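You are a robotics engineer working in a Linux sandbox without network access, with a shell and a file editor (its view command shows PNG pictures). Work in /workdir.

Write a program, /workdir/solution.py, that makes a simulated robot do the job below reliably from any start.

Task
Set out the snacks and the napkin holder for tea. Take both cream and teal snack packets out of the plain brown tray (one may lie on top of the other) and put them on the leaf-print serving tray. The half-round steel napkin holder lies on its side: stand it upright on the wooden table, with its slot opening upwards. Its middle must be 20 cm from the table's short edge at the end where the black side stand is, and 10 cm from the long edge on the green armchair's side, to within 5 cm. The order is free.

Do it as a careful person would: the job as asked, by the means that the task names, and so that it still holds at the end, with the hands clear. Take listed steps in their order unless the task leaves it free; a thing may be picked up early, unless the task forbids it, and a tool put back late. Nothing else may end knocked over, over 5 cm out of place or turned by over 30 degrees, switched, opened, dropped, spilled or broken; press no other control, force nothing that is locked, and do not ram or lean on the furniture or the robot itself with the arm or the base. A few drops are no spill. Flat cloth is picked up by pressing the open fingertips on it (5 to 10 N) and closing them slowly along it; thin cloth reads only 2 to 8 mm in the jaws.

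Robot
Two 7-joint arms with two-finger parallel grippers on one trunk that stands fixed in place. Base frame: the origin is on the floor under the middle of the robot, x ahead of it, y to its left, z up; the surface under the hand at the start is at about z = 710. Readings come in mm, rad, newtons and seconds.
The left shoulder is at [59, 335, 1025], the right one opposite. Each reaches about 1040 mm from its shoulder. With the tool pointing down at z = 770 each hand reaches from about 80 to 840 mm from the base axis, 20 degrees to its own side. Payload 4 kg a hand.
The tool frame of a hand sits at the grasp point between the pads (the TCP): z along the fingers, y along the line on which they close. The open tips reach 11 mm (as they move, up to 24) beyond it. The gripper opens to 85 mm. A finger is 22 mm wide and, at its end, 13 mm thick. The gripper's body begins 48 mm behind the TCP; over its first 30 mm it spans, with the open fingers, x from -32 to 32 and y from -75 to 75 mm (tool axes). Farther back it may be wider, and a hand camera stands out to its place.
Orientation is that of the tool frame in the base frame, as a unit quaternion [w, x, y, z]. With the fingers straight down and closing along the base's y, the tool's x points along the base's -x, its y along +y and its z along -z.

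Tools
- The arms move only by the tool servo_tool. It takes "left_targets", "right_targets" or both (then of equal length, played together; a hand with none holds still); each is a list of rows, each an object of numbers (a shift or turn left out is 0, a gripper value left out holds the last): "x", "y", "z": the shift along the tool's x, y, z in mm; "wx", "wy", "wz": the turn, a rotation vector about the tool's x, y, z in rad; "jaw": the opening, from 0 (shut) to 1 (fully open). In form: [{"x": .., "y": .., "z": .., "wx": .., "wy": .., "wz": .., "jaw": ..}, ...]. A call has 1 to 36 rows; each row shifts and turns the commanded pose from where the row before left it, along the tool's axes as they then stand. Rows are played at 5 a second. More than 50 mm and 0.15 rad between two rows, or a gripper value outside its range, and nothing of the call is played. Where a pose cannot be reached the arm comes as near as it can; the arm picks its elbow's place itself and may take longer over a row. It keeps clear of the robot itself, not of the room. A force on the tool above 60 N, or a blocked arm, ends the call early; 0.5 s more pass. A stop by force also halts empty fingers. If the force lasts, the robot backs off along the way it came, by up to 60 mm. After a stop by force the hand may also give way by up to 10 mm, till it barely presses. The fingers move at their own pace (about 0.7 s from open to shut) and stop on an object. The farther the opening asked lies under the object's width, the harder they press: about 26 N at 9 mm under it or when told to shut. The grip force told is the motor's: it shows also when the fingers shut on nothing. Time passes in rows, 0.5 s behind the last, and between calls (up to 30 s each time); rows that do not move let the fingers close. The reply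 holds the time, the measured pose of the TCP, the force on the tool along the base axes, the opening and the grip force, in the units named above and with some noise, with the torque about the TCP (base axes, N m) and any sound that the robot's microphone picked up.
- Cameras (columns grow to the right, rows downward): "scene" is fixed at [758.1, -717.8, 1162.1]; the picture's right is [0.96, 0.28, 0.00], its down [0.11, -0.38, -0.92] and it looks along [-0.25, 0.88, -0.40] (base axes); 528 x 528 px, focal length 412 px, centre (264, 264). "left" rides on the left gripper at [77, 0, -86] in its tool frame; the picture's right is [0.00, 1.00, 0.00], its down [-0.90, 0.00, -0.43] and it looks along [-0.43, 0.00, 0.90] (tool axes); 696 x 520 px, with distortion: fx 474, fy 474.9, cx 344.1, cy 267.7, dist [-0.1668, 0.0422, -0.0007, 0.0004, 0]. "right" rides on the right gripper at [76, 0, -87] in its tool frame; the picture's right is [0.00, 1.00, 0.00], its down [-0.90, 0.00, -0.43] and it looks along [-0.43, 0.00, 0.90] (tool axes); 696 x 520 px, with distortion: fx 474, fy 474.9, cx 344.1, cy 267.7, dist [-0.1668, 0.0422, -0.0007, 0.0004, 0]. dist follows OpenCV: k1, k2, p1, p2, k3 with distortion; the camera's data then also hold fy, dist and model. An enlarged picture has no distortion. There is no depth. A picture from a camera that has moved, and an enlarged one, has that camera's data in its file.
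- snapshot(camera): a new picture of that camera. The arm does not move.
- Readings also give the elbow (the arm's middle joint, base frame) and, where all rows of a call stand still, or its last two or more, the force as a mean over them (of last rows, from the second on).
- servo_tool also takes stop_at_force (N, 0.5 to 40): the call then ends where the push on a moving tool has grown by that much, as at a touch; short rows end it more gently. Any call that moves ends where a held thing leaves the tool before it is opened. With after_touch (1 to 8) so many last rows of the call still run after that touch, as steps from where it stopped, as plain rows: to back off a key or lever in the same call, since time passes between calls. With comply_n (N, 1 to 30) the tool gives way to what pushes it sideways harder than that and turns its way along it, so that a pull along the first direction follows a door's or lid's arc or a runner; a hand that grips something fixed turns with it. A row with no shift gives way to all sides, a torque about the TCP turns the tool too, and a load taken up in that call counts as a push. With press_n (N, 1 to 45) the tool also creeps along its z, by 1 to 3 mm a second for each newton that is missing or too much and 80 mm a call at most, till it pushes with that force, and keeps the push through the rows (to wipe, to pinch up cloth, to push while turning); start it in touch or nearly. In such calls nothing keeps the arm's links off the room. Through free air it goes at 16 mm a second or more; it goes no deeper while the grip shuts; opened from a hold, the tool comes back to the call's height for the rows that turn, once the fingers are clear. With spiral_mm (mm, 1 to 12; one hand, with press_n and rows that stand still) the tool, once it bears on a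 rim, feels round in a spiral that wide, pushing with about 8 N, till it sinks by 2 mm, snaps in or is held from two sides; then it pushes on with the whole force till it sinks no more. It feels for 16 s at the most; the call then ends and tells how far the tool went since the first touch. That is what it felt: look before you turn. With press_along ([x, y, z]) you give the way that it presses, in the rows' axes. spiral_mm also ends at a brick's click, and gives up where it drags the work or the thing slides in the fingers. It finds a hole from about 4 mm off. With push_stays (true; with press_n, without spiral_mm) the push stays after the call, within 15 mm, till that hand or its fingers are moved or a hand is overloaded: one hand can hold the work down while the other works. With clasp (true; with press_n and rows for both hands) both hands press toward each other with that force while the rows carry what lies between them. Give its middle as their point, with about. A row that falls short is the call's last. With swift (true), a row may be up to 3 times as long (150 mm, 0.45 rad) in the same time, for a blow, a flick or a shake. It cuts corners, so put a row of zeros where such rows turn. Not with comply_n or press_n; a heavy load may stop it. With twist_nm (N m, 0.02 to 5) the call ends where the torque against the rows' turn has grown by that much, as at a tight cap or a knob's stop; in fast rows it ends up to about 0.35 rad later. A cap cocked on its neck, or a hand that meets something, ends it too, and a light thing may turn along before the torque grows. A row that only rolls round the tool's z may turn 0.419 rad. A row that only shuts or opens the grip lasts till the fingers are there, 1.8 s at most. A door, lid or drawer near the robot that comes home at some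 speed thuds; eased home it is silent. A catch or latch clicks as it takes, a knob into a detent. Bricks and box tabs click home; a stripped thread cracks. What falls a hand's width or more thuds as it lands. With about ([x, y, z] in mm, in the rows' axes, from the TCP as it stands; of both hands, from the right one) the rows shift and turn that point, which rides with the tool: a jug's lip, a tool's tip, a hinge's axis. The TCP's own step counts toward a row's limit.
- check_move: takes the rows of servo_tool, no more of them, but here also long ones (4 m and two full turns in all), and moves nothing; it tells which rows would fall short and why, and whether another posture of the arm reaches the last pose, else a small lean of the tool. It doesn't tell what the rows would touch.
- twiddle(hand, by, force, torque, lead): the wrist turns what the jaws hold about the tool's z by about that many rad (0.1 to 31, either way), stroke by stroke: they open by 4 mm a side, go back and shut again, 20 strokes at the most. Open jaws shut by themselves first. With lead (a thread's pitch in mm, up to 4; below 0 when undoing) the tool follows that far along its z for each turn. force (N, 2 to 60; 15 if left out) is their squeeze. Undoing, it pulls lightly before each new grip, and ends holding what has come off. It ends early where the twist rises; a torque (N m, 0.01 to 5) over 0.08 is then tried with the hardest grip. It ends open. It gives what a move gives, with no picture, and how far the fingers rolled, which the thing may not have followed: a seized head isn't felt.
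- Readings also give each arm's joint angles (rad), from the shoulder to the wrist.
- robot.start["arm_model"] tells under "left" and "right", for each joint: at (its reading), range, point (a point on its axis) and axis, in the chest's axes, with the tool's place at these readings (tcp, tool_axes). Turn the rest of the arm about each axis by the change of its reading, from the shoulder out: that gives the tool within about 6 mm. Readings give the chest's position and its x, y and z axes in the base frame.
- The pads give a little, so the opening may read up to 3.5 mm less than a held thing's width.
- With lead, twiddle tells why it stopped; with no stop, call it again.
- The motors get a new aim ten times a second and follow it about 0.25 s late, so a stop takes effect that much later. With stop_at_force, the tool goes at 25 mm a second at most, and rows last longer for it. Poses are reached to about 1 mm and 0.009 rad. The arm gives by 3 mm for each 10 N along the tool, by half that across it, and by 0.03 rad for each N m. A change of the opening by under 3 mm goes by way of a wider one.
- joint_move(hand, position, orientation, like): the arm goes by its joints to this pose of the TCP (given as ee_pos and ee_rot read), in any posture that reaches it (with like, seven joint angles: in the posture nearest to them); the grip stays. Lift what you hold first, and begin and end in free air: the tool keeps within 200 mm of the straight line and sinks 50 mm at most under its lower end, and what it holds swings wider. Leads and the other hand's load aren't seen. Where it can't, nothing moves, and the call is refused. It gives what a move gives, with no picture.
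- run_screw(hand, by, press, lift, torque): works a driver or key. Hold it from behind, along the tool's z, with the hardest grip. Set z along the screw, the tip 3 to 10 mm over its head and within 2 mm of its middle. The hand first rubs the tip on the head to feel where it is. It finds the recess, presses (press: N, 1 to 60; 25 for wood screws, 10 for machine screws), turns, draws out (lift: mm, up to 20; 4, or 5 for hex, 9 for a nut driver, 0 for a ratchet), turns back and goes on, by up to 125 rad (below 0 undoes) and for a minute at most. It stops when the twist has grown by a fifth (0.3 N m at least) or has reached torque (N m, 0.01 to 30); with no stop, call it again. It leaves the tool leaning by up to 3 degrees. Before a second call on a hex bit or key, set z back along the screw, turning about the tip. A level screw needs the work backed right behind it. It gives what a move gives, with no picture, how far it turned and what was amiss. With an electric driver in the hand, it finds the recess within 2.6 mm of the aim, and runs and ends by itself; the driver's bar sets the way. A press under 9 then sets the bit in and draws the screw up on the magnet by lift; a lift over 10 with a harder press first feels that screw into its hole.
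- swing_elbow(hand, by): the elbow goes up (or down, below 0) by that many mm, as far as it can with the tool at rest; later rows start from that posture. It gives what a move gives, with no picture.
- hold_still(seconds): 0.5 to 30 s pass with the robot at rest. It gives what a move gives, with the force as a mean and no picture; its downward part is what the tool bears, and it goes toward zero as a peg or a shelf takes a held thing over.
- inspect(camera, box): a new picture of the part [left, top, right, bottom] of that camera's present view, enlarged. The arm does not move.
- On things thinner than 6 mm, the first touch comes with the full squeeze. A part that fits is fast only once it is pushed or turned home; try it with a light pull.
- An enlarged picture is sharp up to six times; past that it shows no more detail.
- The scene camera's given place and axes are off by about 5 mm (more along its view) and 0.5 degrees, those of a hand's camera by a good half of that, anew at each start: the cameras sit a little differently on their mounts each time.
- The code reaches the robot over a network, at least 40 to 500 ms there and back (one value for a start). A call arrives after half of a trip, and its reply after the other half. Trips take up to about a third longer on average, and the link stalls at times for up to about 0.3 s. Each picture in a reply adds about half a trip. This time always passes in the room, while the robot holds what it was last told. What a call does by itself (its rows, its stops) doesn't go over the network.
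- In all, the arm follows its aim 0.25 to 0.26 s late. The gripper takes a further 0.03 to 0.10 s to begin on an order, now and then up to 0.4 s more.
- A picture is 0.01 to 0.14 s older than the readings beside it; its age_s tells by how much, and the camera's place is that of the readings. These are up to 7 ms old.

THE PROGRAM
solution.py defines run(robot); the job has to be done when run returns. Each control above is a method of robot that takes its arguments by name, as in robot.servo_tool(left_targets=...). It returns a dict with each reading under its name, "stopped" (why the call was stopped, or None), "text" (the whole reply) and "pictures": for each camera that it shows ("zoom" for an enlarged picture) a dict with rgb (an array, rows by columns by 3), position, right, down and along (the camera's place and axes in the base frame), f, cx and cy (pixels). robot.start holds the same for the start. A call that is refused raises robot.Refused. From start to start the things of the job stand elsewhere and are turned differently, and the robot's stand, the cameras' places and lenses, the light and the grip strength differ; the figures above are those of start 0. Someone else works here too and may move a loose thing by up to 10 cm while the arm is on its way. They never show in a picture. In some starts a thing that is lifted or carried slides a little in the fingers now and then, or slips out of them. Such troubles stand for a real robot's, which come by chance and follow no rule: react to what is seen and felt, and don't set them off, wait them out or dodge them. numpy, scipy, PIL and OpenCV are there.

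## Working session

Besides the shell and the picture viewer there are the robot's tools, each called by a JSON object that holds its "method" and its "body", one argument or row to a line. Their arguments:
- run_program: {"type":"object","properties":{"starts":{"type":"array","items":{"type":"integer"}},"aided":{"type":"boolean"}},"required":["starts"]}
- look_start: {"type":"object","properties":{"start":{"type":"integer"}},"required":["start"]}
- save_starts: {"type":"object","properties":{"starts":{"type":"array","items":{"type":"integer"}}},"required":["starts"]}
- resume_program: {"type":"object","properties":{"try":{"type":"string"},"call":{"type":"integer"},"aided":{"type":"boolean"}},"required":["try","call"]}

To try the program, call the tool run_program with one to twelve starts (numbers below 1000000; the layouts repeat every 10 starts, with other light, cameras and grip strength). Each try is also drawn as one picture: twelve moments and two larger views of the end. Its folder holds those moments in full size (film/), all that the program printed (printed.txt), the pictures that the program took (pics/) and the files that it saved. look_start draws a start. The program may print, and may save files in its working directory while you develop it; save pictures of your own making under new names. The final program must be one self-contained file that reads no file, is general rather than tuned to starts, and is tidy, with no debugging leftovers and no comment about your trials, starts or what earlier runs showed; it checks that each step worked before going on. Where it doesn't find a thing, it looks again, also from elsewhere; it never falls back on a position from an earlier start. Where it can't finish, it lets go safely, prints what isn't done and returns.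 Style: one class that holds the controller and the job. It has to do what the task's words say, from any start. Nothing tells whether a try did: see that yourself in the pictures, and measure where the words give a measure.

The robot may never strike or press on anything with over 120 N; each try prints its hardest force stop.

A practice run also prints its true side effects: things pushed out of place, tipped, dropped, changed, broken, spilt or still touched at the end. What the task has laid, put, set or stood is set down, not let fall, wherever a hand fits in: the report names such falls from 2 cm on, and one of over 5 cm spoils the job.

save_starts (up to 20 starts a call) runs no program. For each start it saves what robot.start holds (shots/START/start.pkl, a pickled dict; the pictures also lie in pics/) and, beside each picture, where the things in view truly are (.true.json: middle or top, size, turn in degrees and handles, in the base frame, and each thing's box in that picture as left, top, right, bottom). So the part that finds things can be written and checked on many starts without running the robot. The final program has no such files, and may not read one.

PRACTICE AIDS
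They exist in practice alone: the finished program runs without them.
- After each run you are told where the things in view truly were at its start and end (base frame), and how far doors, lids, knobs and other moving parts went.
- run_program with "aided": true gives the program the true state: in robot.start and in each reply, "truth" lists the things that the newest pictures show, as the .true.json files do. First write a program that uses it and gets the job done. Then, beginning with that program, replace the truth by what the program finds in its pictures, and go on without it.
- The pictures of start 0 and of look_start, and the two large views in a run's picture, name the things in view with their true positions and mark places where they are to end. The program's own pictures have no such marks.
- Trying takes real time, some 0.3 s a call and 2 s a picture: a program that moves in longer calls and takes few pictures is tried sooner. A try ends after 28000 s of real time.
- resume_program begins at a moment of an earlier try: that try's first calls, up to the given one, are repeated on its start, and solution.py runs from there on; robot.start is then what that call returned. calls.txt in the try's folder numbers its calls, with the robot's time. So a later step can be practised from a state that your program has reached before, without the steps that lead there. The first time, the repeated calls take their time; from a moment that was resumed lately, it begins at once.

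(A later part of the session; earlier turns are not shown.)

```bash
cd /workdir; ls; ls dev; wc dev/main.py dev/trace.py; cat dev/main.py
```

```text
__pycache__
dev
pics
runs
shots
solution.py
start0
ds.py
e1.py
e10.py
e11.py
e2.py
e3.py
e4.py
e5.py
e6.py
e7.py
e8.py
e9.py
ex.py
kin.py
last.sh
lib.py
m.py
m0.png
m2.png
m4.png
m6.png
m8.png
main.py
mk.sh
mont.py
pin.py
ponly.py
s1.py
s2.py
s3.py
s4.py
t1.py
t2.py
tr.py
trace.py
v.png
vis.py
  753  4445 37374 dev/main.py
   34   213  1986 dev/trace.py
  787  4658 39360 total
"""Set out the snack packets and the napkin holder for tea.

The napkin holder is picked up across its base and top by the left hand, passed to the right
hand, which takes it by its two faces, and stood at the place measured from the table's corner.
Each soft packet is pinched from above, carried low and laid on the leaf-print tray.
All places come from the hand cameras; lengths are in mm and angles in degrees.
"""
import cv2
import numpy as np
from scipy.spatial.transform import Rotation

UP = np.array([0.0, 0.0, 1.0])
TABLE = 710.0                       # height of the table top
SAFE = 880.0                        # an empty hand travels at least this high
OPEN = 85.0
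SHOULDER = {"left": np.array([59.0, 335.0, 1025.0]), "right": np.array([59.0, -335.0, 1025.0])}
UPPER_ARM, FOREARM, HAND = 421.0, 314.0, 310.0
WRIST_REACH = 705.0
CAMERA, CAMERA_SLANT = np.array([77.0, 0.0, -86.0]), 25.5
HOLDER_HEIGHT, HOLDER_THICKNESS = 76.0, 23.0
PINCHED, RELEASE = 6.0, (24, 42, 60)   # openings that hold a packet's fold and let it go

# Places to look down on; together they cover the side stand and the table within reach.
STAND_VIEW, MIDDLE_VIEW, FAR_VIEW = (620, 250), (420, -300), (800, -100)
VIEWS = [STAND_VIEW, (560, -20), MIDDLE_VIEW, FAR_VIEW, (720, -440), (380, -580), (760, 220)]
WATCH_POST = np.array([520.0, -580.0, 1030.0])   # the right hand watches the tray from here
HANDOVER = np.array([690.0, -120.0, 790.0])


def rectangle(a, b, length, width, rounding=0.0):
    """Signed distance from a rectangle round the origin."""
    a, b = np.abs(a) - length / 2 + rounding, np.abs(b) - width / 2 + rounding
    outside = np.hypot(np.maximum(a, 0), np.maximum(b, 0))
    return outside + np.minimum(np.maximum(a, b), 0) - rounding


def tray_outline(a, b):
    return rectangle(a, b, 345, 195, 55)


# What things look like from above. A part is (colour, weight, signed distance from its outline).
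# height: over the table; span: half the pattern's size; grain: mm per cell; need: least score.
SHAPES = {
    "corner": dict(height=0, span=280, grain=4, need=1.1, turns=range(-20, 21, 5), edged=True,
                   parts=[("wood", 1, lambda a, b: rectangle(a + 900, b + 900, 1800, 1800, 30))]),
    "tray": dict(height=15, span=215, grain=4, need=0.75, turns=range(0, 180, 5), edged=True,
                 parts=[("leaf", 1, tray_outline), ("wood", -0.5, tray_outline)]),
    "lying": dict(height=25, span=100, grain=2, need=0.85, turns=range(0, 360, 5), edged=True,
                  parts=[("pale", 0.5, lambda a, b: np.maximum(np.hypot(a, b - 41) - 79, b - 38))]),
    "upright": dict(height=8, span=100, grain=2, need=0.82, turns=range(0, 180, 5), edged=True,
                    parts=[("wood", -0.5, lambda a, b: rectangle(a, b, 158, 23))]),
    "packet": dict(height=25, span=100, grain=2.5, need=0.6, turns=range(0, 360, 10), edged=False,
                   parts=[("teal", 1, lambda a, b: rectangle(a, b + 33, 128, 26)),
                          ("cream", 0.6, lambda a, b: rectangle(a, b - 15, 128, 70))]),
}


def wrap(angle, period=360):
    return (angle + period / 2) % period - period / 2


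def direction(angle):
    return np.array([np.cos(np.radians(angle)), np.sin(np.radians(angle)), 0.0])


def bearing(vector):
    return np.degrees(np.arctan2(vector[1], vector[0]))


def at_height(point, z):
    return np.array([point[0], point[1], z], float)


def apart(one, other):
    return np.hypot(one[0] - other[0], one[1] - other[1])


def attitude(heading, lean=0.0, roll=0.0):
    """Fingers down, the camera's side towards heading, then leaning that way and rolled."""
    leaning = Rotation.from_euler("ZXY", [heading, 180, lean], degrees=True)
    return (leaning * Rotation.from_euler("X", roll, degrees=True)).as_matrix()


def tip_length(opening):
    """How far the fingertips reach beyond the TCP."""
    return 24 - 57.15 * (0.9947 - np.sqrt(1 - (opening / 114.3 - 0.1028) ** 2))


class TeaSetter:
    """The controller and the job. A step that goes wrong raises RuntimeError."""

    def __init__(self, robot):
        self.robot = robot
        self.state = robot.start
        self.corner = None          # the table's corner and the way of its short edge
        self.tray = None            # the leaf-print tray's middle and the way of its long side
        self.load = None            # the hand that holds something and a pose to put it back at
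        self.holder_place = None    # where the holder was last seen, held or put
        self.lost_packet = None     # where a packet was last held, until it has been set down

    # ------------------------------------------------------------------ moving

    def call(self, control, **arguments):
        try:
            reply = getattr(self.robot, control)(**arguments)
        except self.robot.Refused as refusal:
            raise RuntimeError(f"{control} was refused: {refusal}") from None
        if "left_ee_pos" in reply:
            self.state = reply
        return reply

    def pose(self, hand):
        w, x, y, z = self.state[hand + "_ee_rot"]
        position = np.array(self.state[hand + "_ee_pos"], float)
        return position, Rotation.from_quat([x, y, z, w]).as_matrix()

    def follow(self, hand, way, touch=None):
        """Play a row for each (position, attitude, opening); True if a touch ended the move."""
        guard = {"stop_at_force": touch} if touch else {}
        for first in range(0, len(way), 36):
            rows, (p, R) = [], self.pose(hand)
            for q, Q, opening in way[first:first + 36]:
                change = [*(R.T @ (q - p)), *Rotation.from_matrix(R.T @ Q).as_rotvec()]
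                rows.append(dict(zip(("x", "y", "z", "wx", "wy", "wz"), map(float, change))))
                if opening is not None:
                    rows[-1]["jaw"] = float(opening / OPEN)
                p, R = q, Q
            stopped = self.call("servo_tool", **{hand + "_targets": rows}, **guard)["stopped"]
            if stopped and touch and "as was asked" in stopped:
                return True
            if stopped:
                if "left the tool" in stopped:
                    self.load = None
                raise RuntimeError(stopped.split(";")[0])
        return False

    @staticmethod
    def twist(hand, p, heading):
        """How far the wrist is rolled from the middle of its range."""
        return wrap(heading - bearing(p - SHOULDER[hand]))

    def unfold(self, hand, p, R):
        """An attitude as its swing from straight down and a heading within the wrist's range."""
        axis = np.cross(-UP, R[:, 2])
        size = np.linalg.norm(axis)
        swing = axis * np.arctan2(size, -R[2, 2]) / max(size, 1e-9)
        heading = bearing(Rotation.from_rotvec(-swing).apply(R[:, 0]))
        return swing, bearing(p - SHOULDER[hand]) + self.twist(hand, p, heading)

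    def move(self, hand, p, R=None, opening=None, step=40, touch=None):
        """Go along a straight line; True if a touch ended the move."""
        start, now = self.pose(hand)
        swing, heading = self.unfold(hand, start, now)
        swing_end, heading_end = (swing, heading) if R is None else self.unfold(hand, p, R)
        turn = np.hypot(np.radians(heading_end - heading), np.linalg.norm(swing_end - swing))
        count = int(max(np.linalg.norm(p - start) / step, turn / 0.12)) + 1
        way = []
        for share in np.minimum(np.arange(1, count + 2) / count, 1):
            tilt = Rotation.from_rotvec(swing + (swing_end - swing) * share).as_matrix()
            turned = attitude(heading + (heading_end - heading) * share)
            way.append((start + (p - start) * share, tilt @ turned, opening))
        touched = self.follow(hand, way, touch)
        if not touched and np.linalg.norm(self.pose(hand)[0] - p) > 12:
            raise RuntimeError(f"the {hand} hand fell short of its aim")
        return touched

    def grip(self, hand, *openings):
        """Move the fingers through these openings and tell the one reached."""
        self.follow(hand, [(*self.pose(hand), opening) for opening in openings])
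        return self.state[hand + "_opening"]

    def back_off(self, hand, distance, opening=None):
        p, R = self.pose(hand)
        self.move(hand, p - distance * R[:, 2], opening=opening, step=20)

    def elbow_up(self, hand, p, R):
        """Joint angles near this pose with the elbow high, away from the wall and the table."""
        wrist = p - HAND * R[:, 2] - SHOULDER[hand]
        reach = min(np.linalg.norm(wrist), UPPER_ARM + FOREARM - 5)
        elbow = np.arccos((reach ** 2 - UPPER_ARM ** 2 - FOREARM ** 2) / (2 * UPPER_ARM * FOREARM))
        shoulder = (np.arctan2(np.hypot(*wrist[:2]), wrist[2])
                    - np.arctan2(FOREARM * np.sin(elbow), UPPER_ARM + FOREARM * np.cos(elbow)))
        pitch = np.pi - np.arctan2(R[:, 2] @ direction(bearing(wrist)), -R[2, 2])
        roll = wrap(self.unfold(hand, p, R)[1] - bearing(wrist))
        swivel, roll = np.radians([bearing(wrist), roll]) * (-1 if hand == "left" else 1)
        return [float(q) for q in (swivel, shoulder, 0, elbow, 0, pitch - shoulder - elbow, roll)]

    def travel(self, hand, p, R):
        """Take an empty hand through the free air to a pose, and open it."""
        here, now = self.pose(hand)
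        if np.linalg.norm(here - p) > 5 or Rotation.from_matrix(now.T @ R).magnitude() > 0.05:
            if here[2] < SAFE - 10:
                self.move(hand, at_height(here, SAFE))
            x, y, z, w = map(float, Rotation.from_matrix(R).as_quat())
            try:
                self.call("joint_move", hand=hand, position=p.tolist(), orientation=[w, x, y, z],
                          like=self.elbow_up(hand, p, R))
            except RuntimeError:
                self.move(hand, p, R)
        if np.linalg.norm(self.pose(hand)[0] - p) > 12:
            raise RuntimeError(f"the {hand} hand did not get through")
        if self.state[hand + "_opening"] < OPEN - 3:
            self.grip(hand, OPEN)

    @staticmethod
    def nearer_hand(point):
        return min(SHOULDER, key=lambda hand: apart(SHOULDER[hand], point))

    def easy_heading(self, hand, p, heading, period=180):
        """Of the headings that are alike for a grasp, the one easiest on the wrist."""
        return bearing(p - SHOULDER[hand]) + wrap(self.twist(hand, p, heading), period)

    @staticmethod
    def lean_for(hand, p, heading):
        """The least lean with which the hand reaches p."""
        for lean in range(42):
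            wrist = p - HAND * attitude(heading, lean)[:, 2]
            if np.linalg.norm(wrist - SHOULDER[hand]) <= WRIST_REACH:
                break
        return lean

    def view_pose(self, hand, spot):
        """The pose in which the hand's camera looks straight down, as near as it can over spot."""
        out = at_height(spot, 0) - at_height(SHOULDER[hand], 0)
        heading = bearing(out)
        camera = SHOULDER[hand] + direction(heading) * np.clip(np.linalg.norm(out), 330, 775)
        R = attitude(heading, CAMERA_SLANT)
        return at_height(camera, TABLE + 490) - R @ CAMERA, R

    def park(self, hand):
        """The left hand waits over the side stand, the right one at its post, facing the tray."""
        if hand == "left":
            self.travel(hand, *self.view_pose(hand, STAND_VIEW))
            return
        target = at_height(self.tray[0] if self.tray else MIDDLE_VIEW, TABLE)
        slant = np.degrees(np.arctan2(apart(target, WATCH_POST) + 60, WATCH_POST[2] + 100 - TABLE))
        self.travel(hand, WATCH_POST, attitude(bearing(WATCH_POST - target), 22 - slant))

    def make_room(self, hand, place):
        """Park the other hand if it is in the way of this one's going to place."""
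        other, side = ("right", 1) if hand == "left" else ("left", -1)
        p = self.pose(other)[0]
        if side * (place[1] - p[1]) < 300:
            self.park(other)

    def set_down(self, hand, p, R, openings, retreat=70):
        """Lower the load till it rests, at most to p, open through openings and draw back."""
        self.move(hand, p, R, step=4, touch=5)
        self.grip(hand, *openings)
        self.load = None
        self.back_off(hand, retreat)

    def let_go(self):
        """After a mishap: free the empty hands, and put a load back where it can rest."""
        for hand in SHOULDER:
            if self.pose(hand)[0][2] < SAFE - 60 and not (self.load and self.load[0] == hand):
                self.grip(hand, min(self.state[hand + "_opening"] + 30, OPEN))
                self.back_off(hand, 110)
        if self.load:
            hand, p, R = self.load
            try:
                self.make_room(hand, p)
                self.move(hand, at_height(self.pose(hand)[0], p[2] + 70))
                self.move(hand, p + 70 * UP, R)
            except RuntimeError:
                p, R = at_height(self.pose(hand)[0], p[2]), None
            self.set_down(hand, p, R, [min(self.state[hand + "_opening"] + 35, OPEN)])

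    # ------------------------------------------------------------------ seeing

    @staticmethod
    def project(picture, points):
        ray = points - picture["position"]
        depth = np.maximum(ray @ picture["along"], 1e-3)
        x, y = ray @ picture["right"] / depth, ray @ picture["down"] / depth
        k1, k2, p1, p2, k3 = picture.get("dist", np.zeros(5))
        r2 = np.minimum(x * x + y * y, 2.0)
        gain = 1 + r2 * (k1 + r2 * (k2 + r2 * k3))
        x, y = (x * gain + 2 * p1 * x * y + p2 * (r2 + 2 * x * x),
                y * gain + 2 * p2 * x * y + p1 * (r2 + 2 * y * y))
        return (np.float32(picture["cx"] + picture["f"] * x),
                np.float32(picture["cy"] + picture.get("fy", picture["f"]) * y))

    def blank(self, picture, points):
        """Leave out the part of the picture that these points enclose."""
        outline = np.int32(np.column_stack(self.project(picture, points)))
        cv2.fillConvexPoly(picture["free"], cv2.convexHull(outline), 0)

    def picture(self, hand):
        """A picture from the hand, with a mask of what its open fingers leave free."""
        picture = dict(self.call("snapshot", camera=hand)["pictures"][hand])
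        picture["tool"] = p, R = self.pose(hand)
        picture["free"] = np.ones(picture["rgb"].shape[:2], np.uint8)
        for side in (-1, 1):
            finger = np.array([(x, side * y, z) for x in (-15, 15)
                               for y, z in ((39, 14), (56, 14), (36, -35), (85, -35))])
            self.blank(picture, p + finger @ R.T)
        return picture

    def look(self, spot):
< truncated lines 349-490 >
        goal = self.table_point(100, 200)
        upright, middle, turn = self.find_holder()
        if upright and apart(middle, goal) < 35:
            return True
        try:
            if upright:
                self.take_standing(middle, turn)
                self.stand(goal)
            elif abs(self.twist("left", middle, turn)) < 160 and not self.lean_for("left", middle, turn):
                self.pass_over(middle, turn)
                self.stand(goal)
            else:
                self.bring_near(middle, turn)
        finally:
            if self.load:
                self.holder_place = self.load[1]
        return False

    def find_holder(self):
        """Whether the holder stands, its middle and its turn."""
        last = self.holder_place
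        spots = [] if last is None else [last, last - [110, 60, 0]]
        for spot in spots + VIEWS:
            picture = self.look(spot)
            for found in self.find(picture, "lying"):
                return (False, *found)
            if last is not None and apart(picture["position"], last) < 200:
                for middle, turn in self.find(picture, "upright", last, 120):
                    if tray_outline(*self.on_tray(middle)) > 20:
                        return True, middle, turn
        raise RuntimeError("the napkin holder is nowhere to be seen")

    def take_lying(self, hand, middle, turn, either_way=False):
        """Grip the lying holder across its base and top, and lift it; tell the hand's lean."""
        self.make_room(hand, middle)
        pictures = []
        for distance in (150, 70, 70, 70):
            heading = self.easy_heading(hand, middle, turn) if either_way else turn
            lean = self.lean_for(hand, middle, heading)
            R = attitude(heading, lean)
            go = self.move if pictures else self.travel
            go(hand, middle - distance * R[:, 2], R)
            pictures.append(self.picture(hand))
            aim, (middle, turn) = middle, self.refind(pictures[-1], "lying", middle)
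            if len(pictures) > 1 and apart(aim, middle) < 8 and abs(wrap(turn - heading, 180)) < 5:
                break
        R = attitude(heading + wrap(turn - heading, 180), lean)
        tips = at_height(middle - self.camera_offset(pictures) * R[:, 1],
                         TABLE + 6 + 11 * np.sin(np.radians(lean)))
        p = tips - tip_length(HOLDER_HEIGHT) * R[:, 2]
        for _ in range(3):
            self.move(hand, p + 32 * UP, R, step=20)
            if not self.move(hand, p, R, step=4, touch=4) or self.pose(hand)[0][2] < p[2] + 8:
                break
            # One finger came down on the holder; the torque tells which.
            p = p - 4 * np.sign(self.state[hand + "_moment"] @ R[:, 0]) * R[:, 1]
        else:
            raise RuntimeError("the fingers do not get down beside the napkin holder")
        if self.grip(hand, 76, 68, 60) < HOLDER_HEIGHT - 8:
            raise RuntimeError("the fingers missed the napkin holder")
        self.load = (hand, *self.pose(hand))
        self.carry(hand, at_height(p, TABLE + 85), step=15)
        return lean

    def carry(self, hand, p, R=None, step=35):
        """Move with the holder, minding where it is should it slip out."""
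        width = self.state[hand + "_opening"]
        try:
            self.move(hand, p, R, step=step)
        finally:
            self.holder_place = self.pose(hand)[0]
        if self.state[hand + "_opening"] < width - 8:
            self.load = None
            raise RuntimeError("the napkin holder slipped out")

    @staticmethod
    def face_grip(middle, axes):
        """The right hand's pose on the holder's faces; axes: along its base, its up, across."""
        slant = np.sqrt(0.5)
        R = axes @ np.array([[slant, 0, slant], [slant, 0, -slant], [0, 1, 0]])
        return middle + axes @ [-48, -3, 0], R

    def standing_grip(self, place, heading):
        along = direction(heading)
        axes = np.column_stack([along, UP, np.cross(along, UP)])
        return self.face_grip(at_height(place, TABLE + HOLDER_HEIGHT / 2), axes)

    def close_on_faces(self, p, R):
        self.move("right", p - 45 * R[:, 2], R, opening=52)
        if self.move("right", p, R, step=5, touch=5):
            raise RuntimeError("a finger met the napkin holder's edge")
        if not 16 < self.grip("right", 34, 21, 8) < 32:
            raise RuntimeError("the right hand did not get hold of the napkin holder")

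    def pass_over(self, middle, turn):
        """The left hand picks the holder up and shows its faces to the right one."""
        axes = attitude(8, roll=-45)
        p, R = self.face_grip(HANDOVER, axes)
        ready = p - 220 * R[:, 2]
        self.make_room("right", ready)
        self.travel("right", ready, R)
        self.take_lying("left", middle, turn)
        here, now = self.pose("left")
        edge = self.table_point(0, 0)
        if here[1] > edge[1]:
            heading = (self.unfold("left", here, now)[1] + self.unfold("left", HANDOVER, axes)[1]) / 2
            self.carry("left", np.array([here[0], edge[1], here[2]]), attitude(heading))
        self.carry("left", HANDOVER - 4 * axes[:, 2], axes)
        self.travel("right", ready, R)
        self.close_on_faces(p, R)
        self.grip("left", OPEN)
        self.load = ("right", *self.standing_grip(HANDOVER + [90, 0, 0], 15))
        self.back_off("left", 120)

    def take_standing(self, middle, turn):
        p, R = self.standing_grip(middle, self.easy_heading("right", middle, turn))
        self.make_room("right", p)
        self.travel("right", p - 190 * R[:, 2], R)
        middle, turn = self.refind(self.picture("right"), "upright", middle)
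        p, R = self.standing_grip(middle, self.easy_heading("right", middle, turn))
        self.close_on_faces(p, R)
        self.load = ("right", p, R)
        self.carry("right", p + 30 * UP, step=10)

    def stand(self, goal):
        p, R = self.standing_grip(goal, bearing(goal - SHOULDER["right"]))
        self.carry("right", p + 28 * UP, R)
        self.holder_place = goal
        self.set_down("right", p - 8 * UP, R, [26, 34, 43, 52], retreat=130)

    def bring_near(self, middle, turn):
        """Lay the holder where the left hand can take it for the handover."""
        along = direction(self.corner[1])
        places = [self.table_point(distance, 75) for distance in range(200, 560, 20)]
        free = [place for place in places if apart(place, SHOULDER["left"]) < WRIST_REACH - 10
                and min(tray_outline(*self.on_tray(place + end * along)) for end in (-70, 70)) > 50]
        place, heading = (free[0], self.corner[1]) if free else self.tray
        hand = self.nearer_hand(middle)
        self.make_room(hand, place)
        lean = self.take_lying(hand, middle, turn, either_way=True)
        R = attitude(self.easy_heading(hand, place, heading), lean)
        rest = at_height(place, self.load[1][2])
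        self.carry(hand, at_height(place, self.pose(hand)[0][2]), R)
        self.set_down(hand, rest - 8 * UP, R, [OPEN])

    # ------------------------------------------------------------------ the snack packets

    def packet_step(self):
        """True if both packets are seen on the tray; else bring one there."""
        self.survey()
        self.tray, picture = self.search_tray(self.tray[0])
        served = [found for found in self.find(picture, "packet", self.tray[0], 170, most=2)
                  if self.is_served(found[0])]
        if len(served) == 2:
            return True
        others = [middle for middle, _ in served]
        waiting = self.find_packet(others)
        if waiting:
            self.serve(*waiting, others)
        elif served:
            self.serve(*served[0], [])      # the missing one may lie beneath it
        else:
            raise RuntimeError("no snack packet is to be seen")
        return False

    def is_served(self, middle):
        along, across = self.on_tray(middle)
        fell = self.lost_packet is not None and apart(middle, self.lost_packet) < 70
        return abs(along) < 115 and abs(across) < 45 and not fell

    def find_packet(self, served):
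        """A packet that is not yet in its place, first of all one that has slipped out."""
        for spot in ([] if self.lost_packet is None else [self.lost_packet]) + VIEWS:
            waiting = [found for found in self.find(self.look(spot), "packet", most=3)
                       if all(apart(found[0], other) > 60 for other in served)]
            if waiting:
                return min(waiting, key=lambda found: apart(found[0], spot))
        return None

    def free_place(self, hand, taken):
        """Where on the tray the next packet goes, and the hand's heading and lean there."""
        middle, turn = self.tray
        along = direction(turn)
        if taken:
            offset = (taken[0] - middle) @ along
            offset = np.clip(offset - np.copysign(130, offset), -85, 85)
        else:
            offset = np.copysign(62, (middle - SHOULDER[hand]) @ along)
        place = at_height(middle + offset * along, TABLE + 36)
        heading = self.easy_heading(hand, place, turn, 90)
        return place, heading, self.lean_for(hand, place, heading)

    def aim_at_packet(self, hand, middle, turn):
        """The packet's middle and turn, seen from straight above and checked from close by."""
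        for _ in range(3):
            heading = self.easy_heading(hand, middle, turn + 90)
            R = attitude(heading, max(self.lean_for(hand, middle + 60 * UP, heading), 14))
            self.travel(hand, at_height(middle, TABLE + 310) - R @ CAMERA, R)
            middle, turn = self.refind(self.picture(hand), "packet", middle)
            self.move(hand, at_height(middle, TABLE + 215) - R @ CAMERA)
            again = self.refind(self.picture(hand), "packet", middle)
            if apart(again[0], middle) < 22:
                break
            middle, turn = again
        return middle, turn

    def pinch_line(self, middle, turn):
        """The way the fingers close: along the packet, but never across a tray's rim."""
        beyond_table = (middle - self.corner[0]) @ direction(self.corner[1] + 90)
        along, across = self.on_tray(middle)
        if -35 < beyond_table < 90:
            return self.corner[1]
        if abs(tray_outline(along, across) + 10) < 50:
            return self.tray[1] + (90 if abs(along) - abs(across) > 75 else 0)
        return turn

    def pinch(self, hand, middle, turn, lean):
        """Press the open fingertips into the packet's top, gather a fold and lift it a little."""
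        self.make_room(hand, middle)
        middle, turn = self.aim_at_packet(hand, middle, turn)
        line = self.pinch_line(middle, turn)
        width = OPEN if abs(wrap(line - turn, 180)) < 45 else 66
        heading = self.easy_heading(hand, middle, line + 90)
        lean = max(lean, self.lean_for(hand, middle, heading))
        R = attitude(heading, lean)
        lowest = at_height(middle, TABLE + 4) - tip_length(width) * R[:, 2]
        self.move(hand, lowest + 70 * UP, R, opening=width, step=25)
        self.move(hand, lowest, R, step=3, touch=1.5)
        self.call("servo_tool", **{hand + "_targets": [{"z": 0.0}] * 6}, press_n=2.5)
        tips = self.pose(hand)[0] + tip_length(width) * R[:, 2]
        self.follow(hand, [(tips - tip_length(opening) * R[:, 2], R, opening)
                           for opening in np.linspace(width - 7, PINCHED, 10)])
        p = self.pose(hand)[0]
        self.load = (hand, p + 4 * UP, R)
        self.move(hand, p + 32 * UP, step=11)
        weight = -self.call("hold_still", seconds=1.0)[hand + "_mean force"][2]
        if self.state[hand + "_grasp_force"] < 1.5 or weight > 2:
            self.set_down(hand, p + 4 * UP, R, RELEASE)
            raise RuntimeError("the pinch does not hold just one snack packet firmly")
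        return lean

    def serve(self, middle, turn, served):
        """Bring one packet to the tray, keeping it low."""
        hand = "right" if apart(middle, SHOULDER["right"]) < WRIST_REACH - 30 else "left"
        taken = served or ([middle] if tray_outline(*self.on_tray(middle)) < 0 else [])
        self.park("right" if hand == "left" else "left")
        held_lean = self.pinch(hand, middle, turn, min(self.free_place(hand, taken)[2], 20))
        try:
            here = self.pose(hand)[0]
            over_table = self.table_point(0, 70)[1]
            if here[1] > over_table:
                self.move(hand, at_height(here, max(here[2], TABLE + 102)), step=15)
                self.move(hand, np.array([here[0], over_table, TABLE + 102]), step=35)
            for _ in range(3):
                if hand == "left":
                    self.track_tray(taken)
                place, heading, lean = self.free_place(hand, taken)
                R = attitude(heading, max(lean, held_lean))
                p = at_height(place, TABLE + 12 + 0.2 * lean) - tip_length(PINCHED) * R[:, 2]
                if apart(self.pose(hand)[0], p) < 12:
                    break
                self.move(hand, p + 45 * UP, R, step=35)
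        finally:
            self.lost_packet = self.pose(hand)[0]
        self.set_down(hand, p, R, RELEASE)
        self.lost_packet = None

    def track_tray(self, taken):
        """Follow the tray from the watch post, should it have been moved with what lies on it."""
        for middle, turn in self.find(self.picture("right"), "tray", self.tray[0], 130):
            if apart(middle, self.tray[0]) > 15:
                taken[:] = [place + middle - self.tray[0] for place in taken]
                self.tray = middle, turn

    # ------------------------------------------------------------------ the job

    def persist(self, step, tries):
        """Repeat a step until it sees its part done, clearing up after each mishap."""
        for _ in range(tries):
            try:
                if step():
                    return True
            except RuntimeError as mishap:
                print("Trying again:", mishap)
                self.tidy(self.let_go)
        return False

    @staticmethod
    def tidy(action, *arguments):
        try:
            action(*arguments)
        except RuntimeError as mishap:
            print("Could not clear up:", mishap)

    def work(self):
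        self.persist(self.holder_step, 8)
        served = self.persist(self.packet_step, 12)
        stood = self.persist(self.holder_step, 4)
        for hand in SHOULDER:
            if self.pose(hand)[0][2] < SAFE:
                self.tidy(self.park, hand)
        if not served:
            print("Not done: the two snack packets are not both seen on the leaf-print tray.")
        if not stood:
            print("Not done: the napkin holder is not seen standing at its place.")
        if served and stood:
            print("Done: both packets are on the tray and the napkin holder stands at its place.")


def run(robot):
    TeaSetter(robot).work()
```

```bash
cd /workdir; cat dev/trace.py; cat dev/ds.py; cat dev/s2.py; cat dev/s3.py; cat dev/s4.py; cat dev/m.py; ls runs
```

```text
# ---- development harness
import os, re, pickle, time
START = int((re.findall(r'start(\d+)', os.getcwd()) or [0])[0])
np.set_printoptions(precision=0, suppress=True, linewidth=200)
class Traced(TeaSetter):
    def log(s, *a):
        print(f"{s.state['t']:6.1f}", *a, file=open('log.txt', 'a'))
    def call(s, control, **kw):
        r = super().call(control, **kw); L = s.state
        h = kw.get('hand') or kw.get('camera') or ('right' if 'right_targets' in kw else 'left')
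        if control == 'hold_still': s.log('   text', r['text'].replace('\n',' ; ')[:900], list(r))
        if control != 'snapshot':
            import inspect
            who = '<'.join(f.function for f in inspect.stack(0)[1:5] if f.function not in ('follow', 'call'))
            s.log(h[0], who if control != 'hold_still' else 'still ' + str(L['left_force']), s.pose(h)[0], 'F', L[h+'_force'], 'M%.2f' % np.linalg.norm(L[h+'_moment']), 'o', L[h+'_opening'], 'g', L[h+'_grasp_force'], 'el', np.array(L[h+'_elbow']), (r['stopped'] or '')[15:70])
        elif r.get('truth'):
            s.log('   truth', [(t['name'][:4], *map(int, t['centre']), t.get('yaw')) for t in r['truth'] if t['name'][:4] in ('snac', 'napk', 'leaf')])
        return r
    def picture(s, hand):
        p = super().picture(hand); s.np = getattr(s, 'np', 0) + 1; p['n'] = s.np
        pickle.dump(p, open(f'x{s.np:02d}.pkl', 'wb')); cv2.imwrite(f'x{s.np:02d}.png', p['rgb'][..., ::-1]); return p
    def scan(s, *a):
        r = super().scan(*a); s.sc.append(float(r[0].max())); return r
    def find(s, picture, name, *a, **k):
        s.sc = []; r = super().find(picture, name, *a, **k)
        s.log('   find', picture['n'], name, [round(x, 2) for x in s.sc], [(m.round().tolist(), float(t)) for m, t in r]); return r
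    def camera_offset(s, *a):
        r = super().camera_offset(*a); s.log('   offset', r); return r
    def let_go(s):
        s.log('LET GO'); return super().let_go()
def run(robot):
    Traced(robot).work()
from s2 import *
import re,os
def dataset():
    D=[]
    for f,p in load('01[0-4]*/*near*.pkl')+load('01[24]*/*slip.pkl'):
        if p.get('tcp') is None or not p.get('truth') or (p.get('op') or 85)<80: continue
        D.append((f,[x['centre'] for x in p['truth'] if x['name']=='snack packet']))
    for d in sorted(glob.glob('/workdir/runs/01[35]_start*')):
        T=None; seen=set()
        for l in open(d+'/log.txt'):
            if ' truth ' in l:
                T=[(x[1] if isinstance(x[1],list) else x[1:4]) for x in eval(l.split('truth')[1]) if x[0][:4]=='snac']
            m=re.search(r'find (\d+) packet',l)
            if m and m[1] not in seen and int(m[1])<50:
                seen.add(m[1]); D.append((f'{d}/x{int(m[1]):02d}.pkl',T))
    for d in sorted(glob.glob('/workdir/runs/016_start*')):
        n=int(re.findall(r'find (\d+) packet',open(d+'/log.txt').read())[-1]) if '68' not in d else 19
        D.append((f'{d}/x{n:02d}.pkl',END[int(d[-2:])]))
    D+=[(f'/workdir/runs/016_start68/x{n}.pkl',END[68]) for n in (21,22)]
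    return D
END={60:[(511,-139),(368,-145)],61:[(326,-372),(318,-242)],62:[(370,-261),(395,-130)],63:[(602,-114),(460,-125)],64:[(421,-347),(375,-225)],65:[(313,-512),(311,-390)],66:[(342,-402),(370,-276)],67:[(433,-224),(422,-95)],68:[(381,-215),(394,-81)],69:[(357,-406),(336,-274)],70:[(492,-139),(362,-142)],71:[(341,-374),(326,-250)]}
R=M.rectangle
VARS={'c35':[("teal",1,lambda a,b:R(a,b+33,128,26)),("cream",.35,lambda a,b:R(a,b-15,128,70))],
 'mix3':[("teal",.8,lambda a,b:R(a,b+33,128,26)),("teal",.25,lambda a,b:R(a,b+33,56,26)),("cream",.4,lambda a,b:R(a,b-15,128,70))],
 'old':M.SHAPES['packet']['parts'],
 'mix':[("teal",.4,lambda a,b:R(a,b+33,128,26)),("teal",.6,lambda a,b:R(a,b+33,50,26)),("cream",.6,lambda a,b:R(a,b-15,128,70))],
 'mix2':[("teal",.4,lambda a,b:R(a,b+33,128,26)),("teal",.6,lambda a,b:R(a,b+33,50,26)),("cream",.4,lambda a,b:R(a,b-15,128,70)),("cream",.3,lambda a,b:R(a,b-15,85,64))],
}
if __name__=='__main__':
  D=dataset(); print(len(D)); M.SHAPES['packet']['need']=0.27
  for v in sys.argv[1:]:
    M.SHAPES['packet']['parts']=VARS[v]; pos=[];neg=[]
    for f,T in D:
        p=pickle.load(open(f,'rb')); q=pic(p)
        if q['along'][2]>-0.85: continue
        r=t.find(q,'packet',foot(p),260,most=3)
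        def vis(c):
            u,w=t.project(q,np.array([[c[0]+dx,c[1]+dy,730.] for dx in(-45,45) for dy in(-45,45)])); 
            return all(0<=a<696 and 0<=b<520 and q['free'][int(b),int(a)] for a,b in zip(u,w)) and M.apart(c,foot(p))<250
        score=lambda m: [t.sc[2*i] for i,x in enumerate(r) if x[0] is m][0]
        for m,a in r:
            if not any(M.apart(m,c)<55 for c in T): neg.append((round(score(m),2),f[14:],m[:2].round().tolist()))
        T2=[c for c in T if (len(c)<3 or c[2]<765) and not any(o is not c and M.apart(o,c)<60 and o[2]>c[2] for o in T)]
        for c in T2:
            if vis(c):
                h=[m for m,a in r if M.apart(m,c)<55]; pos.append((round(score(h[0]),2) if h else 0,round(M.apart(h[0],c)) if h else 99,f[14:]))
    pos.sort(); neg.sort(reverse=True); e=np.array([x[1] for x in pos])
    print(v,len(pos),'err pct',np.percentile(e,[50,90,98,100]),'\n low',[(float(a),b,c[4:-4]) for a,b,c in pos[:10]],'\n neg',[(float(a),b[4:-4],c) for a,b,c in neg[:10]],flush=True)
import sys,time,glob,pickle
from vis import load,tr
from lib import *
import main as M
class Rb: start={}
class T(M.TeaSetter):
    def scan(s,*a):
        r=super().scan(*a); s.sc.append(float(r[0].max())); return r
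    def find(s,*a,**k):
        s.sc=[]; return super().find(*a,**k)
    def call(s,c,**k): return {'pictures':{k['camera']:s.p}}
    def pose(s,h): return s.p['tcp'] if 'tcp' in s.p else s.p['tool']
t=T(Rb)
def pic(p): t.p=p; return t.picture('left')
def foot(p): return p['position']+p['along']*(720-p['position'][2])/p['along'][2]
if __name__=='__main__':
  for f,p in load('009*/*survey.pkl')+load('009*/*corner.pkl')+load('009*/*_tray.pkl'):
    if p['tcp'] is None: continue
    q=pic(p); out=[]
    for n in M.SHAPES:
        t0=time.time(); r=t.find(q,n,foot(p)); out.append(f"{n} {t.sc[0]:.2f} {[(m[:2].round().tolist(),float(a)) for m,a in r]} {time.time()-t0:.1f}s")
    print(f[14:],*out,sep=' | '); print('     ',[(x['name'][:5],x['centre'][:2],x.get('yaw')) for x in p['truth'] if x['name'][:4] in ('napk','snac','leaf')])
from s2 import *
for f in sys.argv[2:]:
    p=pickle.load(open(f,'rb')); q=pic(p)
    for n in sys.argv[1].split(','):
        r=t.find(q,n,foot(p),most=3); print(f[-26:],n,np.round(t.sc,2).tolist(),[(m[:2].round().tolist(),float(a)) for m,a in r])
from s2 import *
import cv2,re
ims=[]
for d in sorted(glob.glob('/workdir/runs/016_start*')):
    n=int(re.findall(r'find (\d+) packet',open(d+'/log.txt').read())[-1]) if '68' not in d else 19
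    p=pickle.load(open(f'{d}/x{n:02d}.pkl','rb')); q=pic(p)
    m=eval(re.findall(r'tray .*(\[\(.*)',open(d+'/log.txt').read())[-1])[0][0]
    c=A(m[0],m[1],735); im,seen=t.plan(q,c,80,2.5); L=t.layers(q,c,80,2.5)
    mk=np.dstack([L['teal']>0,L['cream']>0,L['leaf']>0])*np.array([255,160,120])
    ims.append(np.hstack([(255*(im[...,::-1]/255)**.7),mk]))
cv2.imwrite('v.png',cv2.resize(np.uint8(np.vstack([np.hstack(ims[i:i+3]) for i in range(0,12,3)])),None,fx=1.6,fy=1.6))
import sys,cv2,numpy as np
# m.py out cols height files...
out,cols,H=sys.argv[1],int(sys.argv[2]),int(sys.argv[3]); ims=[]
for f in sys.argv[4:]:
    im=cv2.imread(f); im=cv2.resize(im,(int(im.shape[1]*H/im.shape[0]),H),interpolation=cv2.INTER_AREA)
    im=(255*(im/255.)**0.75).astype(np.uint8)
    cv2.putText(im,f.split('/')[-1][:-4],(4,14),0,0.5,(0,255,255),1); ims.append(im)
rows=[np.hstack(ims[i:i+cols]) for i in range(0,len(ims),cols)]
W=max(r.shape[1] for r in rows)
cv2.imwrite(out,np.vstack([np.pad(r,((0,0),(0,W-r.shape[1]),(0,0))) for r in rows]))
002_start0
003_start0
004_start0
005_start0
006_start0
007_start3
007_start5
008_start3
008_start5
009_start10
009_start11
009_start12
009_start14
009_start16
009_start3
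010_start24
010_start25
010_start26
010_start27
010_start28
010_start29
010_start30
010_start31
010_start32
010_start33
010_start34
010_start35
011_start36
011_start37
011_start38
011_start39
011_start40
011_start41
011_start42
011_start43
011_start44
011_start45
011_start46
011_start47
012_start48
012_start49
012_start50
012_start51
012_start52
012_start53
012_start54
012_start55
012_start56
012_start57
012_start58
012_start59
013_start0
013_start11
013_start3
013_start5
014_start24
014_start25
014_start26
014_start27
014_start28
014_start29
014_start30
014_start31
014_start32
014_start33
014_start34
014_start35
015_start0
015_start11
015_start12
015_start14
015_start16
015_start25
015_start27
015_start28
015_start29
015_start3
015_start35
015_start5
016_start60
016_start61
016_start62
016_start63
016_start64
016_start65
016_start66
016_start67
016_start68
016_start69
016_start70
016_start71
```

```bash
cd /workdir; sed -n 300,455p dev/main.py
```

```text
    def look(self, spot):
        """Look down on spot with the nearer hand."""
        hand = self.nearer_hand(spot)
        p, R = self.view_pose(hand, spot)
        self.make_room(hand, p)
        self.travel(hand, p, R)
        return self.picture(hand)

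    def sample(self, picture, points, blur):
        """The colours at these points of the room, and whether they are in view."""
        u, v = self.project(picture, points)
        image = np.float32(cv2.GaussianBlur(picture["rgb"], (0, 0), blur))
        return (cv2.remap(image, u, v, cv2.INTER_LINEAR, borderMode=cv2.BORDER_REPLICATE),
                cv2.remap(picture["free"], u, v, cv2.INTER_NEAREST))

    def plan(self, picture, centre, cells, grain):
        """The picture as a map of the level plane round centre; columns are x and rows y."""
        x, y = np.meshgrid(*[np.arange(-cells, cells + 1) * grain] * 2)
        blur = 0.4 * grain * picture["f"] / np.linalg.norm(picture["position"] - centre)
        return self.sample(picture, centre + np.dstack([x, y, 0 * x]), max(blur, 0.7))

    def layers(self, picture, centre, cells, grain):
        """Maps of the colours that matter and of the way edges run; zero where nothing is seen."""
        image, seen = self.plan(picture, centre, cells, grain)
        tone = np.log(image + 4)
        red, blue, light = tone[..., 0] - tone[..., 1], tone[..., 2] - tone[..., 1], image[..., 1]
        teal = (red < -0.55) & (blue > -0.3) & (light > 40)
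        gap = np.ones((int(14 / grain) | 1,) * 2, np.uint8)
        masks = {
            "wood": (red > 0.22) & (red - blue > 0.8),
            "pale": (np.abs(red) < 0.2) & (light > 45),
            "cream": (red > -0.5) & (red < 0.2) & (light > 75),
            "teal": cv2.morphologyEx(np.uint8(teal), cv2.MORPH_CLOSE, gap),
            "leaf": cv2.morphologyEx(np.uint8((red < -0.15) & (light < 90) & ~teal),
                                     cv2.MORPH_CLOSE, gap),
        }
        layers = {name: (mask - 0.5) * seen for name, mask in masks.items()}
        gx, gy = (cv2.Sobel(np.log(image + 15), cv2.CV_32F, *way) / 8 for way in ((1, 0), (0, 1)))
        weight = cv2.erode(seen, None) / ((gx * gx + gy * gy).sum(2) + 0.004)
        layers["cos"] = (gx * gx - gy * gy).sum(2) * weight
        layers["sin"] = (2 * gx * gy).sum(2) * weight
        return {name: np.float32(layer) for name, layer in layers.items()}

    def scan(self, picture, shape, centre, radius, grain, turns):
        """The shape's best score and turn at each place of a grid round centre."""
        cells, steps = int(shape["span"] / grain), int(radius / grain)
        layers = self.layers(picture, centre, cells + steps, grain)
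        x, y = np.meshgrid(*[np.arange(-cells, cells + 1) * grain] * 2)
        best, best_turn = np.zeros((2, 2 * steps + 1, 2 * steps + 1))
        for turn in turns:
            c, s, _ = direction(turn)
            patterns = []
            for colour, weight, outline in shape["parts"]:
                distance = outline(c * x + s * y, c * y - s * x)
                inside = np.clip(0.5 - distance / grain, 0, 1) * (distance > -100)
                around = np.clip(0.5 + distance / grain, 0, 1) * (distance < 12)
                patterns.append((colour, weight * (inside / inside.sum() - around / around.sum())))
            if shape["edged"]:
                gy, gx = np.gradient(distance, grain)
                line = np.exp(-0.5 * (distance / grain) ** 2)
                line /= line.sum()
                patterns += [("cos", line * (gx * gx - gy * gy)), ("sin", line * 2 * gx * gy)]
            score = sum(cv2.matchTemplate(layers[name], np.float32(pattern), cv2.TM_CCORR)
                        for name, pattern in patterns)
            best_turn[score > best] = turn
            best = np.maximum(best, score)
        x, y = np.meshgrid(*[np.arange(-steps, steps + 1) * grain] * 2)
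        return best.ravel(), best_turn.ravel(), centre + np.c_[x.ravel(), y.ravel(), 0 * x.ravel()]

    def find(self, picture, name, near=None, radius=340, most=1):
        """The (middle, turn) of things of that shape in the picture, the best first."""
        shape, picture, found = SHAPES[name], dict(picture, free=picture["free"].copy()), []
        grain = shape["grain"]
        centre = at_height(picture["position"] if near is None else near, TABLE + shape["height"])
        while len(found) < most:
            score, turns, places = self.scan(picture, shape, centre, radius, grain, shape["turns"])
            for other, _ in found:
                score[apart(places.T, other) < 60] = 0
            if score.max() < shape["need"]:
                break
            score, turns, places = self.scan(picture, shape, places[score.argmax()], 3 * grain,
                                             grain / 2.5, turns[score.argmax()] + np.arange(-4, 5))
            found.append((places[score.argmax()], turns[score.argmax()]))
            ring = np.array([68 * direction(angle) for angle in range(0, 360, 20)])
            self.blank(picture, found[-1][0] + ring)
        return found

    def refind(self, picture, name, near):
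        found = self.find(picture, name, near, 120)
        if not found:
            raise RuntimeError("the thing to be picked up is no longer where it was seen")
        return found[0]

    def search_tray(self, first):
        """Look at one spot after the other until the leaf-print tray is seen."""
        for spot in [first] + VIEWS[1:]:
            picture = self.look(spot)
            for found in self.find(picture, "tray"):
                return found, picture
        raise RuntimeError("the leaf-print tray is nowhere to be seen")

    def search_corner(self):
        """The table's corner between the side stand and the armchair: no wood lies beyond it."""
        for spot in (FAR_VIEW, (780, -20), (700, -200), (760, 120)):
            picture = self.look(spot)
            for corner, turn in self.find(picture, "corner", most=3):
                beyond = self.layers(picture, corner + 170 * direction(turn + 45), 25, 4)
                if np.mean(beyond["wood"] > 0) < 0.1:
                    return corner, turn
        raise RuntimeError("the table's corner is nowhere to be seen")

    def camera_offset(self, pictures):
        """How far to the tool's y side things seem to be, going by the two open fingertips."""
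        y, z = np.meshgrid(np.arange(-70, 70.1, 0.25), np.arange(-20, 20, 0.25))
        edges = 1.0
        for picture in pictures:
            p, R = picture["tool"]
            image, _ = self.sample(picture, p + np.dstack([0 * y + 11, y, z]) @ R.T, 1.2)
            slope = np.abs(np.gradient(np.log(image + 10), axis=1)).sum(2)
            edges = np.minimum(edges, slope / (slope + 0.1))
        one = np.pad(edges[:, :180], ((0, 0), (80, 80)), mode="mean")
        mirrored = edges[:, ::-1][:, :180]
        score = cv2.matchTemplate(np.float32(one), np.float32(mirrored), cv2.TM_CCOEFF_NORMED)
        return (score.argmax() - 80) / 8

    def survey(self):
        self.corner = self.corner or self.search_corner()
        self.tray = self.tray or self.search_tray(MIDDLE_VIEW)[0]

    def table_point(self, from_long_edge, from_short_edge):
        corner, turn = self.corner
        return corner - from_long_edge * direction(turn) - from_short_edge * direction(turn + 90)

    def on_tray(self, point):
        """The point's place along and across the tray."""
        middle, turn = self.tray
        return (point - middle) @ direction(turn), (point - middle) @ direction(turn + 90)

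    # ------------------------------------------------------------------ the napkin holder

    def holder_step(self):
        """True if the holder is seen to stand at its place; else take it a step further."""
        self.survey()
        goal = self.table_point(100, 200)
        upright, middle, turn = self.find_holder()
        if upright and apart(middle, goal) < 35:
            return True
        try:
            if upright:
                self.take_standing(middle, turn)
                self.stand(goal)
            elif abs(self.twist("left", middle, turn)) < 160 and not self.lean_for("left", middle, turn):
                self.pass_over(middle, turn)
                self.stand(goal)
            else:
                self.bring_near(middle, turn)
```

```bash
cd /workdir/dev; python m.py v.png 3 400 ../runs/015_start3/x09.png ../runs/015_start3/x03.png ../runs/010_start32/x04.png 2>&1 || ls ../runs/010_start32
```

```text
[ WARN:0@0.084] global loadsave.cpp:275 findDecoder imread_('../runs/010_start32/x04.png'): can't open/read file: check file path/integrity
Traceback (most recent call last):
  File "/workdir/dev/m.py", line 5, in <module>
    im=cv2.imread(f); im=cv2.resize(im,(int(im.shape[1]*H/im.shape[0]),H),interpolation=cv2.INTER_AREA)
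                                            ^^^^^^^^
AttributeError: 'NoneType' object has no attribute 'shape'
calls.txt
film
film.png
log.txt
pics
printed.txt
solution.py
x01_p_near1.pkl
x01_p_near1.png
x02_p_near2.pkl
x02_p_near2.png
x03_p_held.pkl
x03_p_held.png
x04_p_near1.pkl
x04_p_near1.png
x05_p_near2.pkl
x05_p_near2.png
x06_p_held.pkl
x06_p_held.png
x07_p_put.pkl
x07_p_put.png
```

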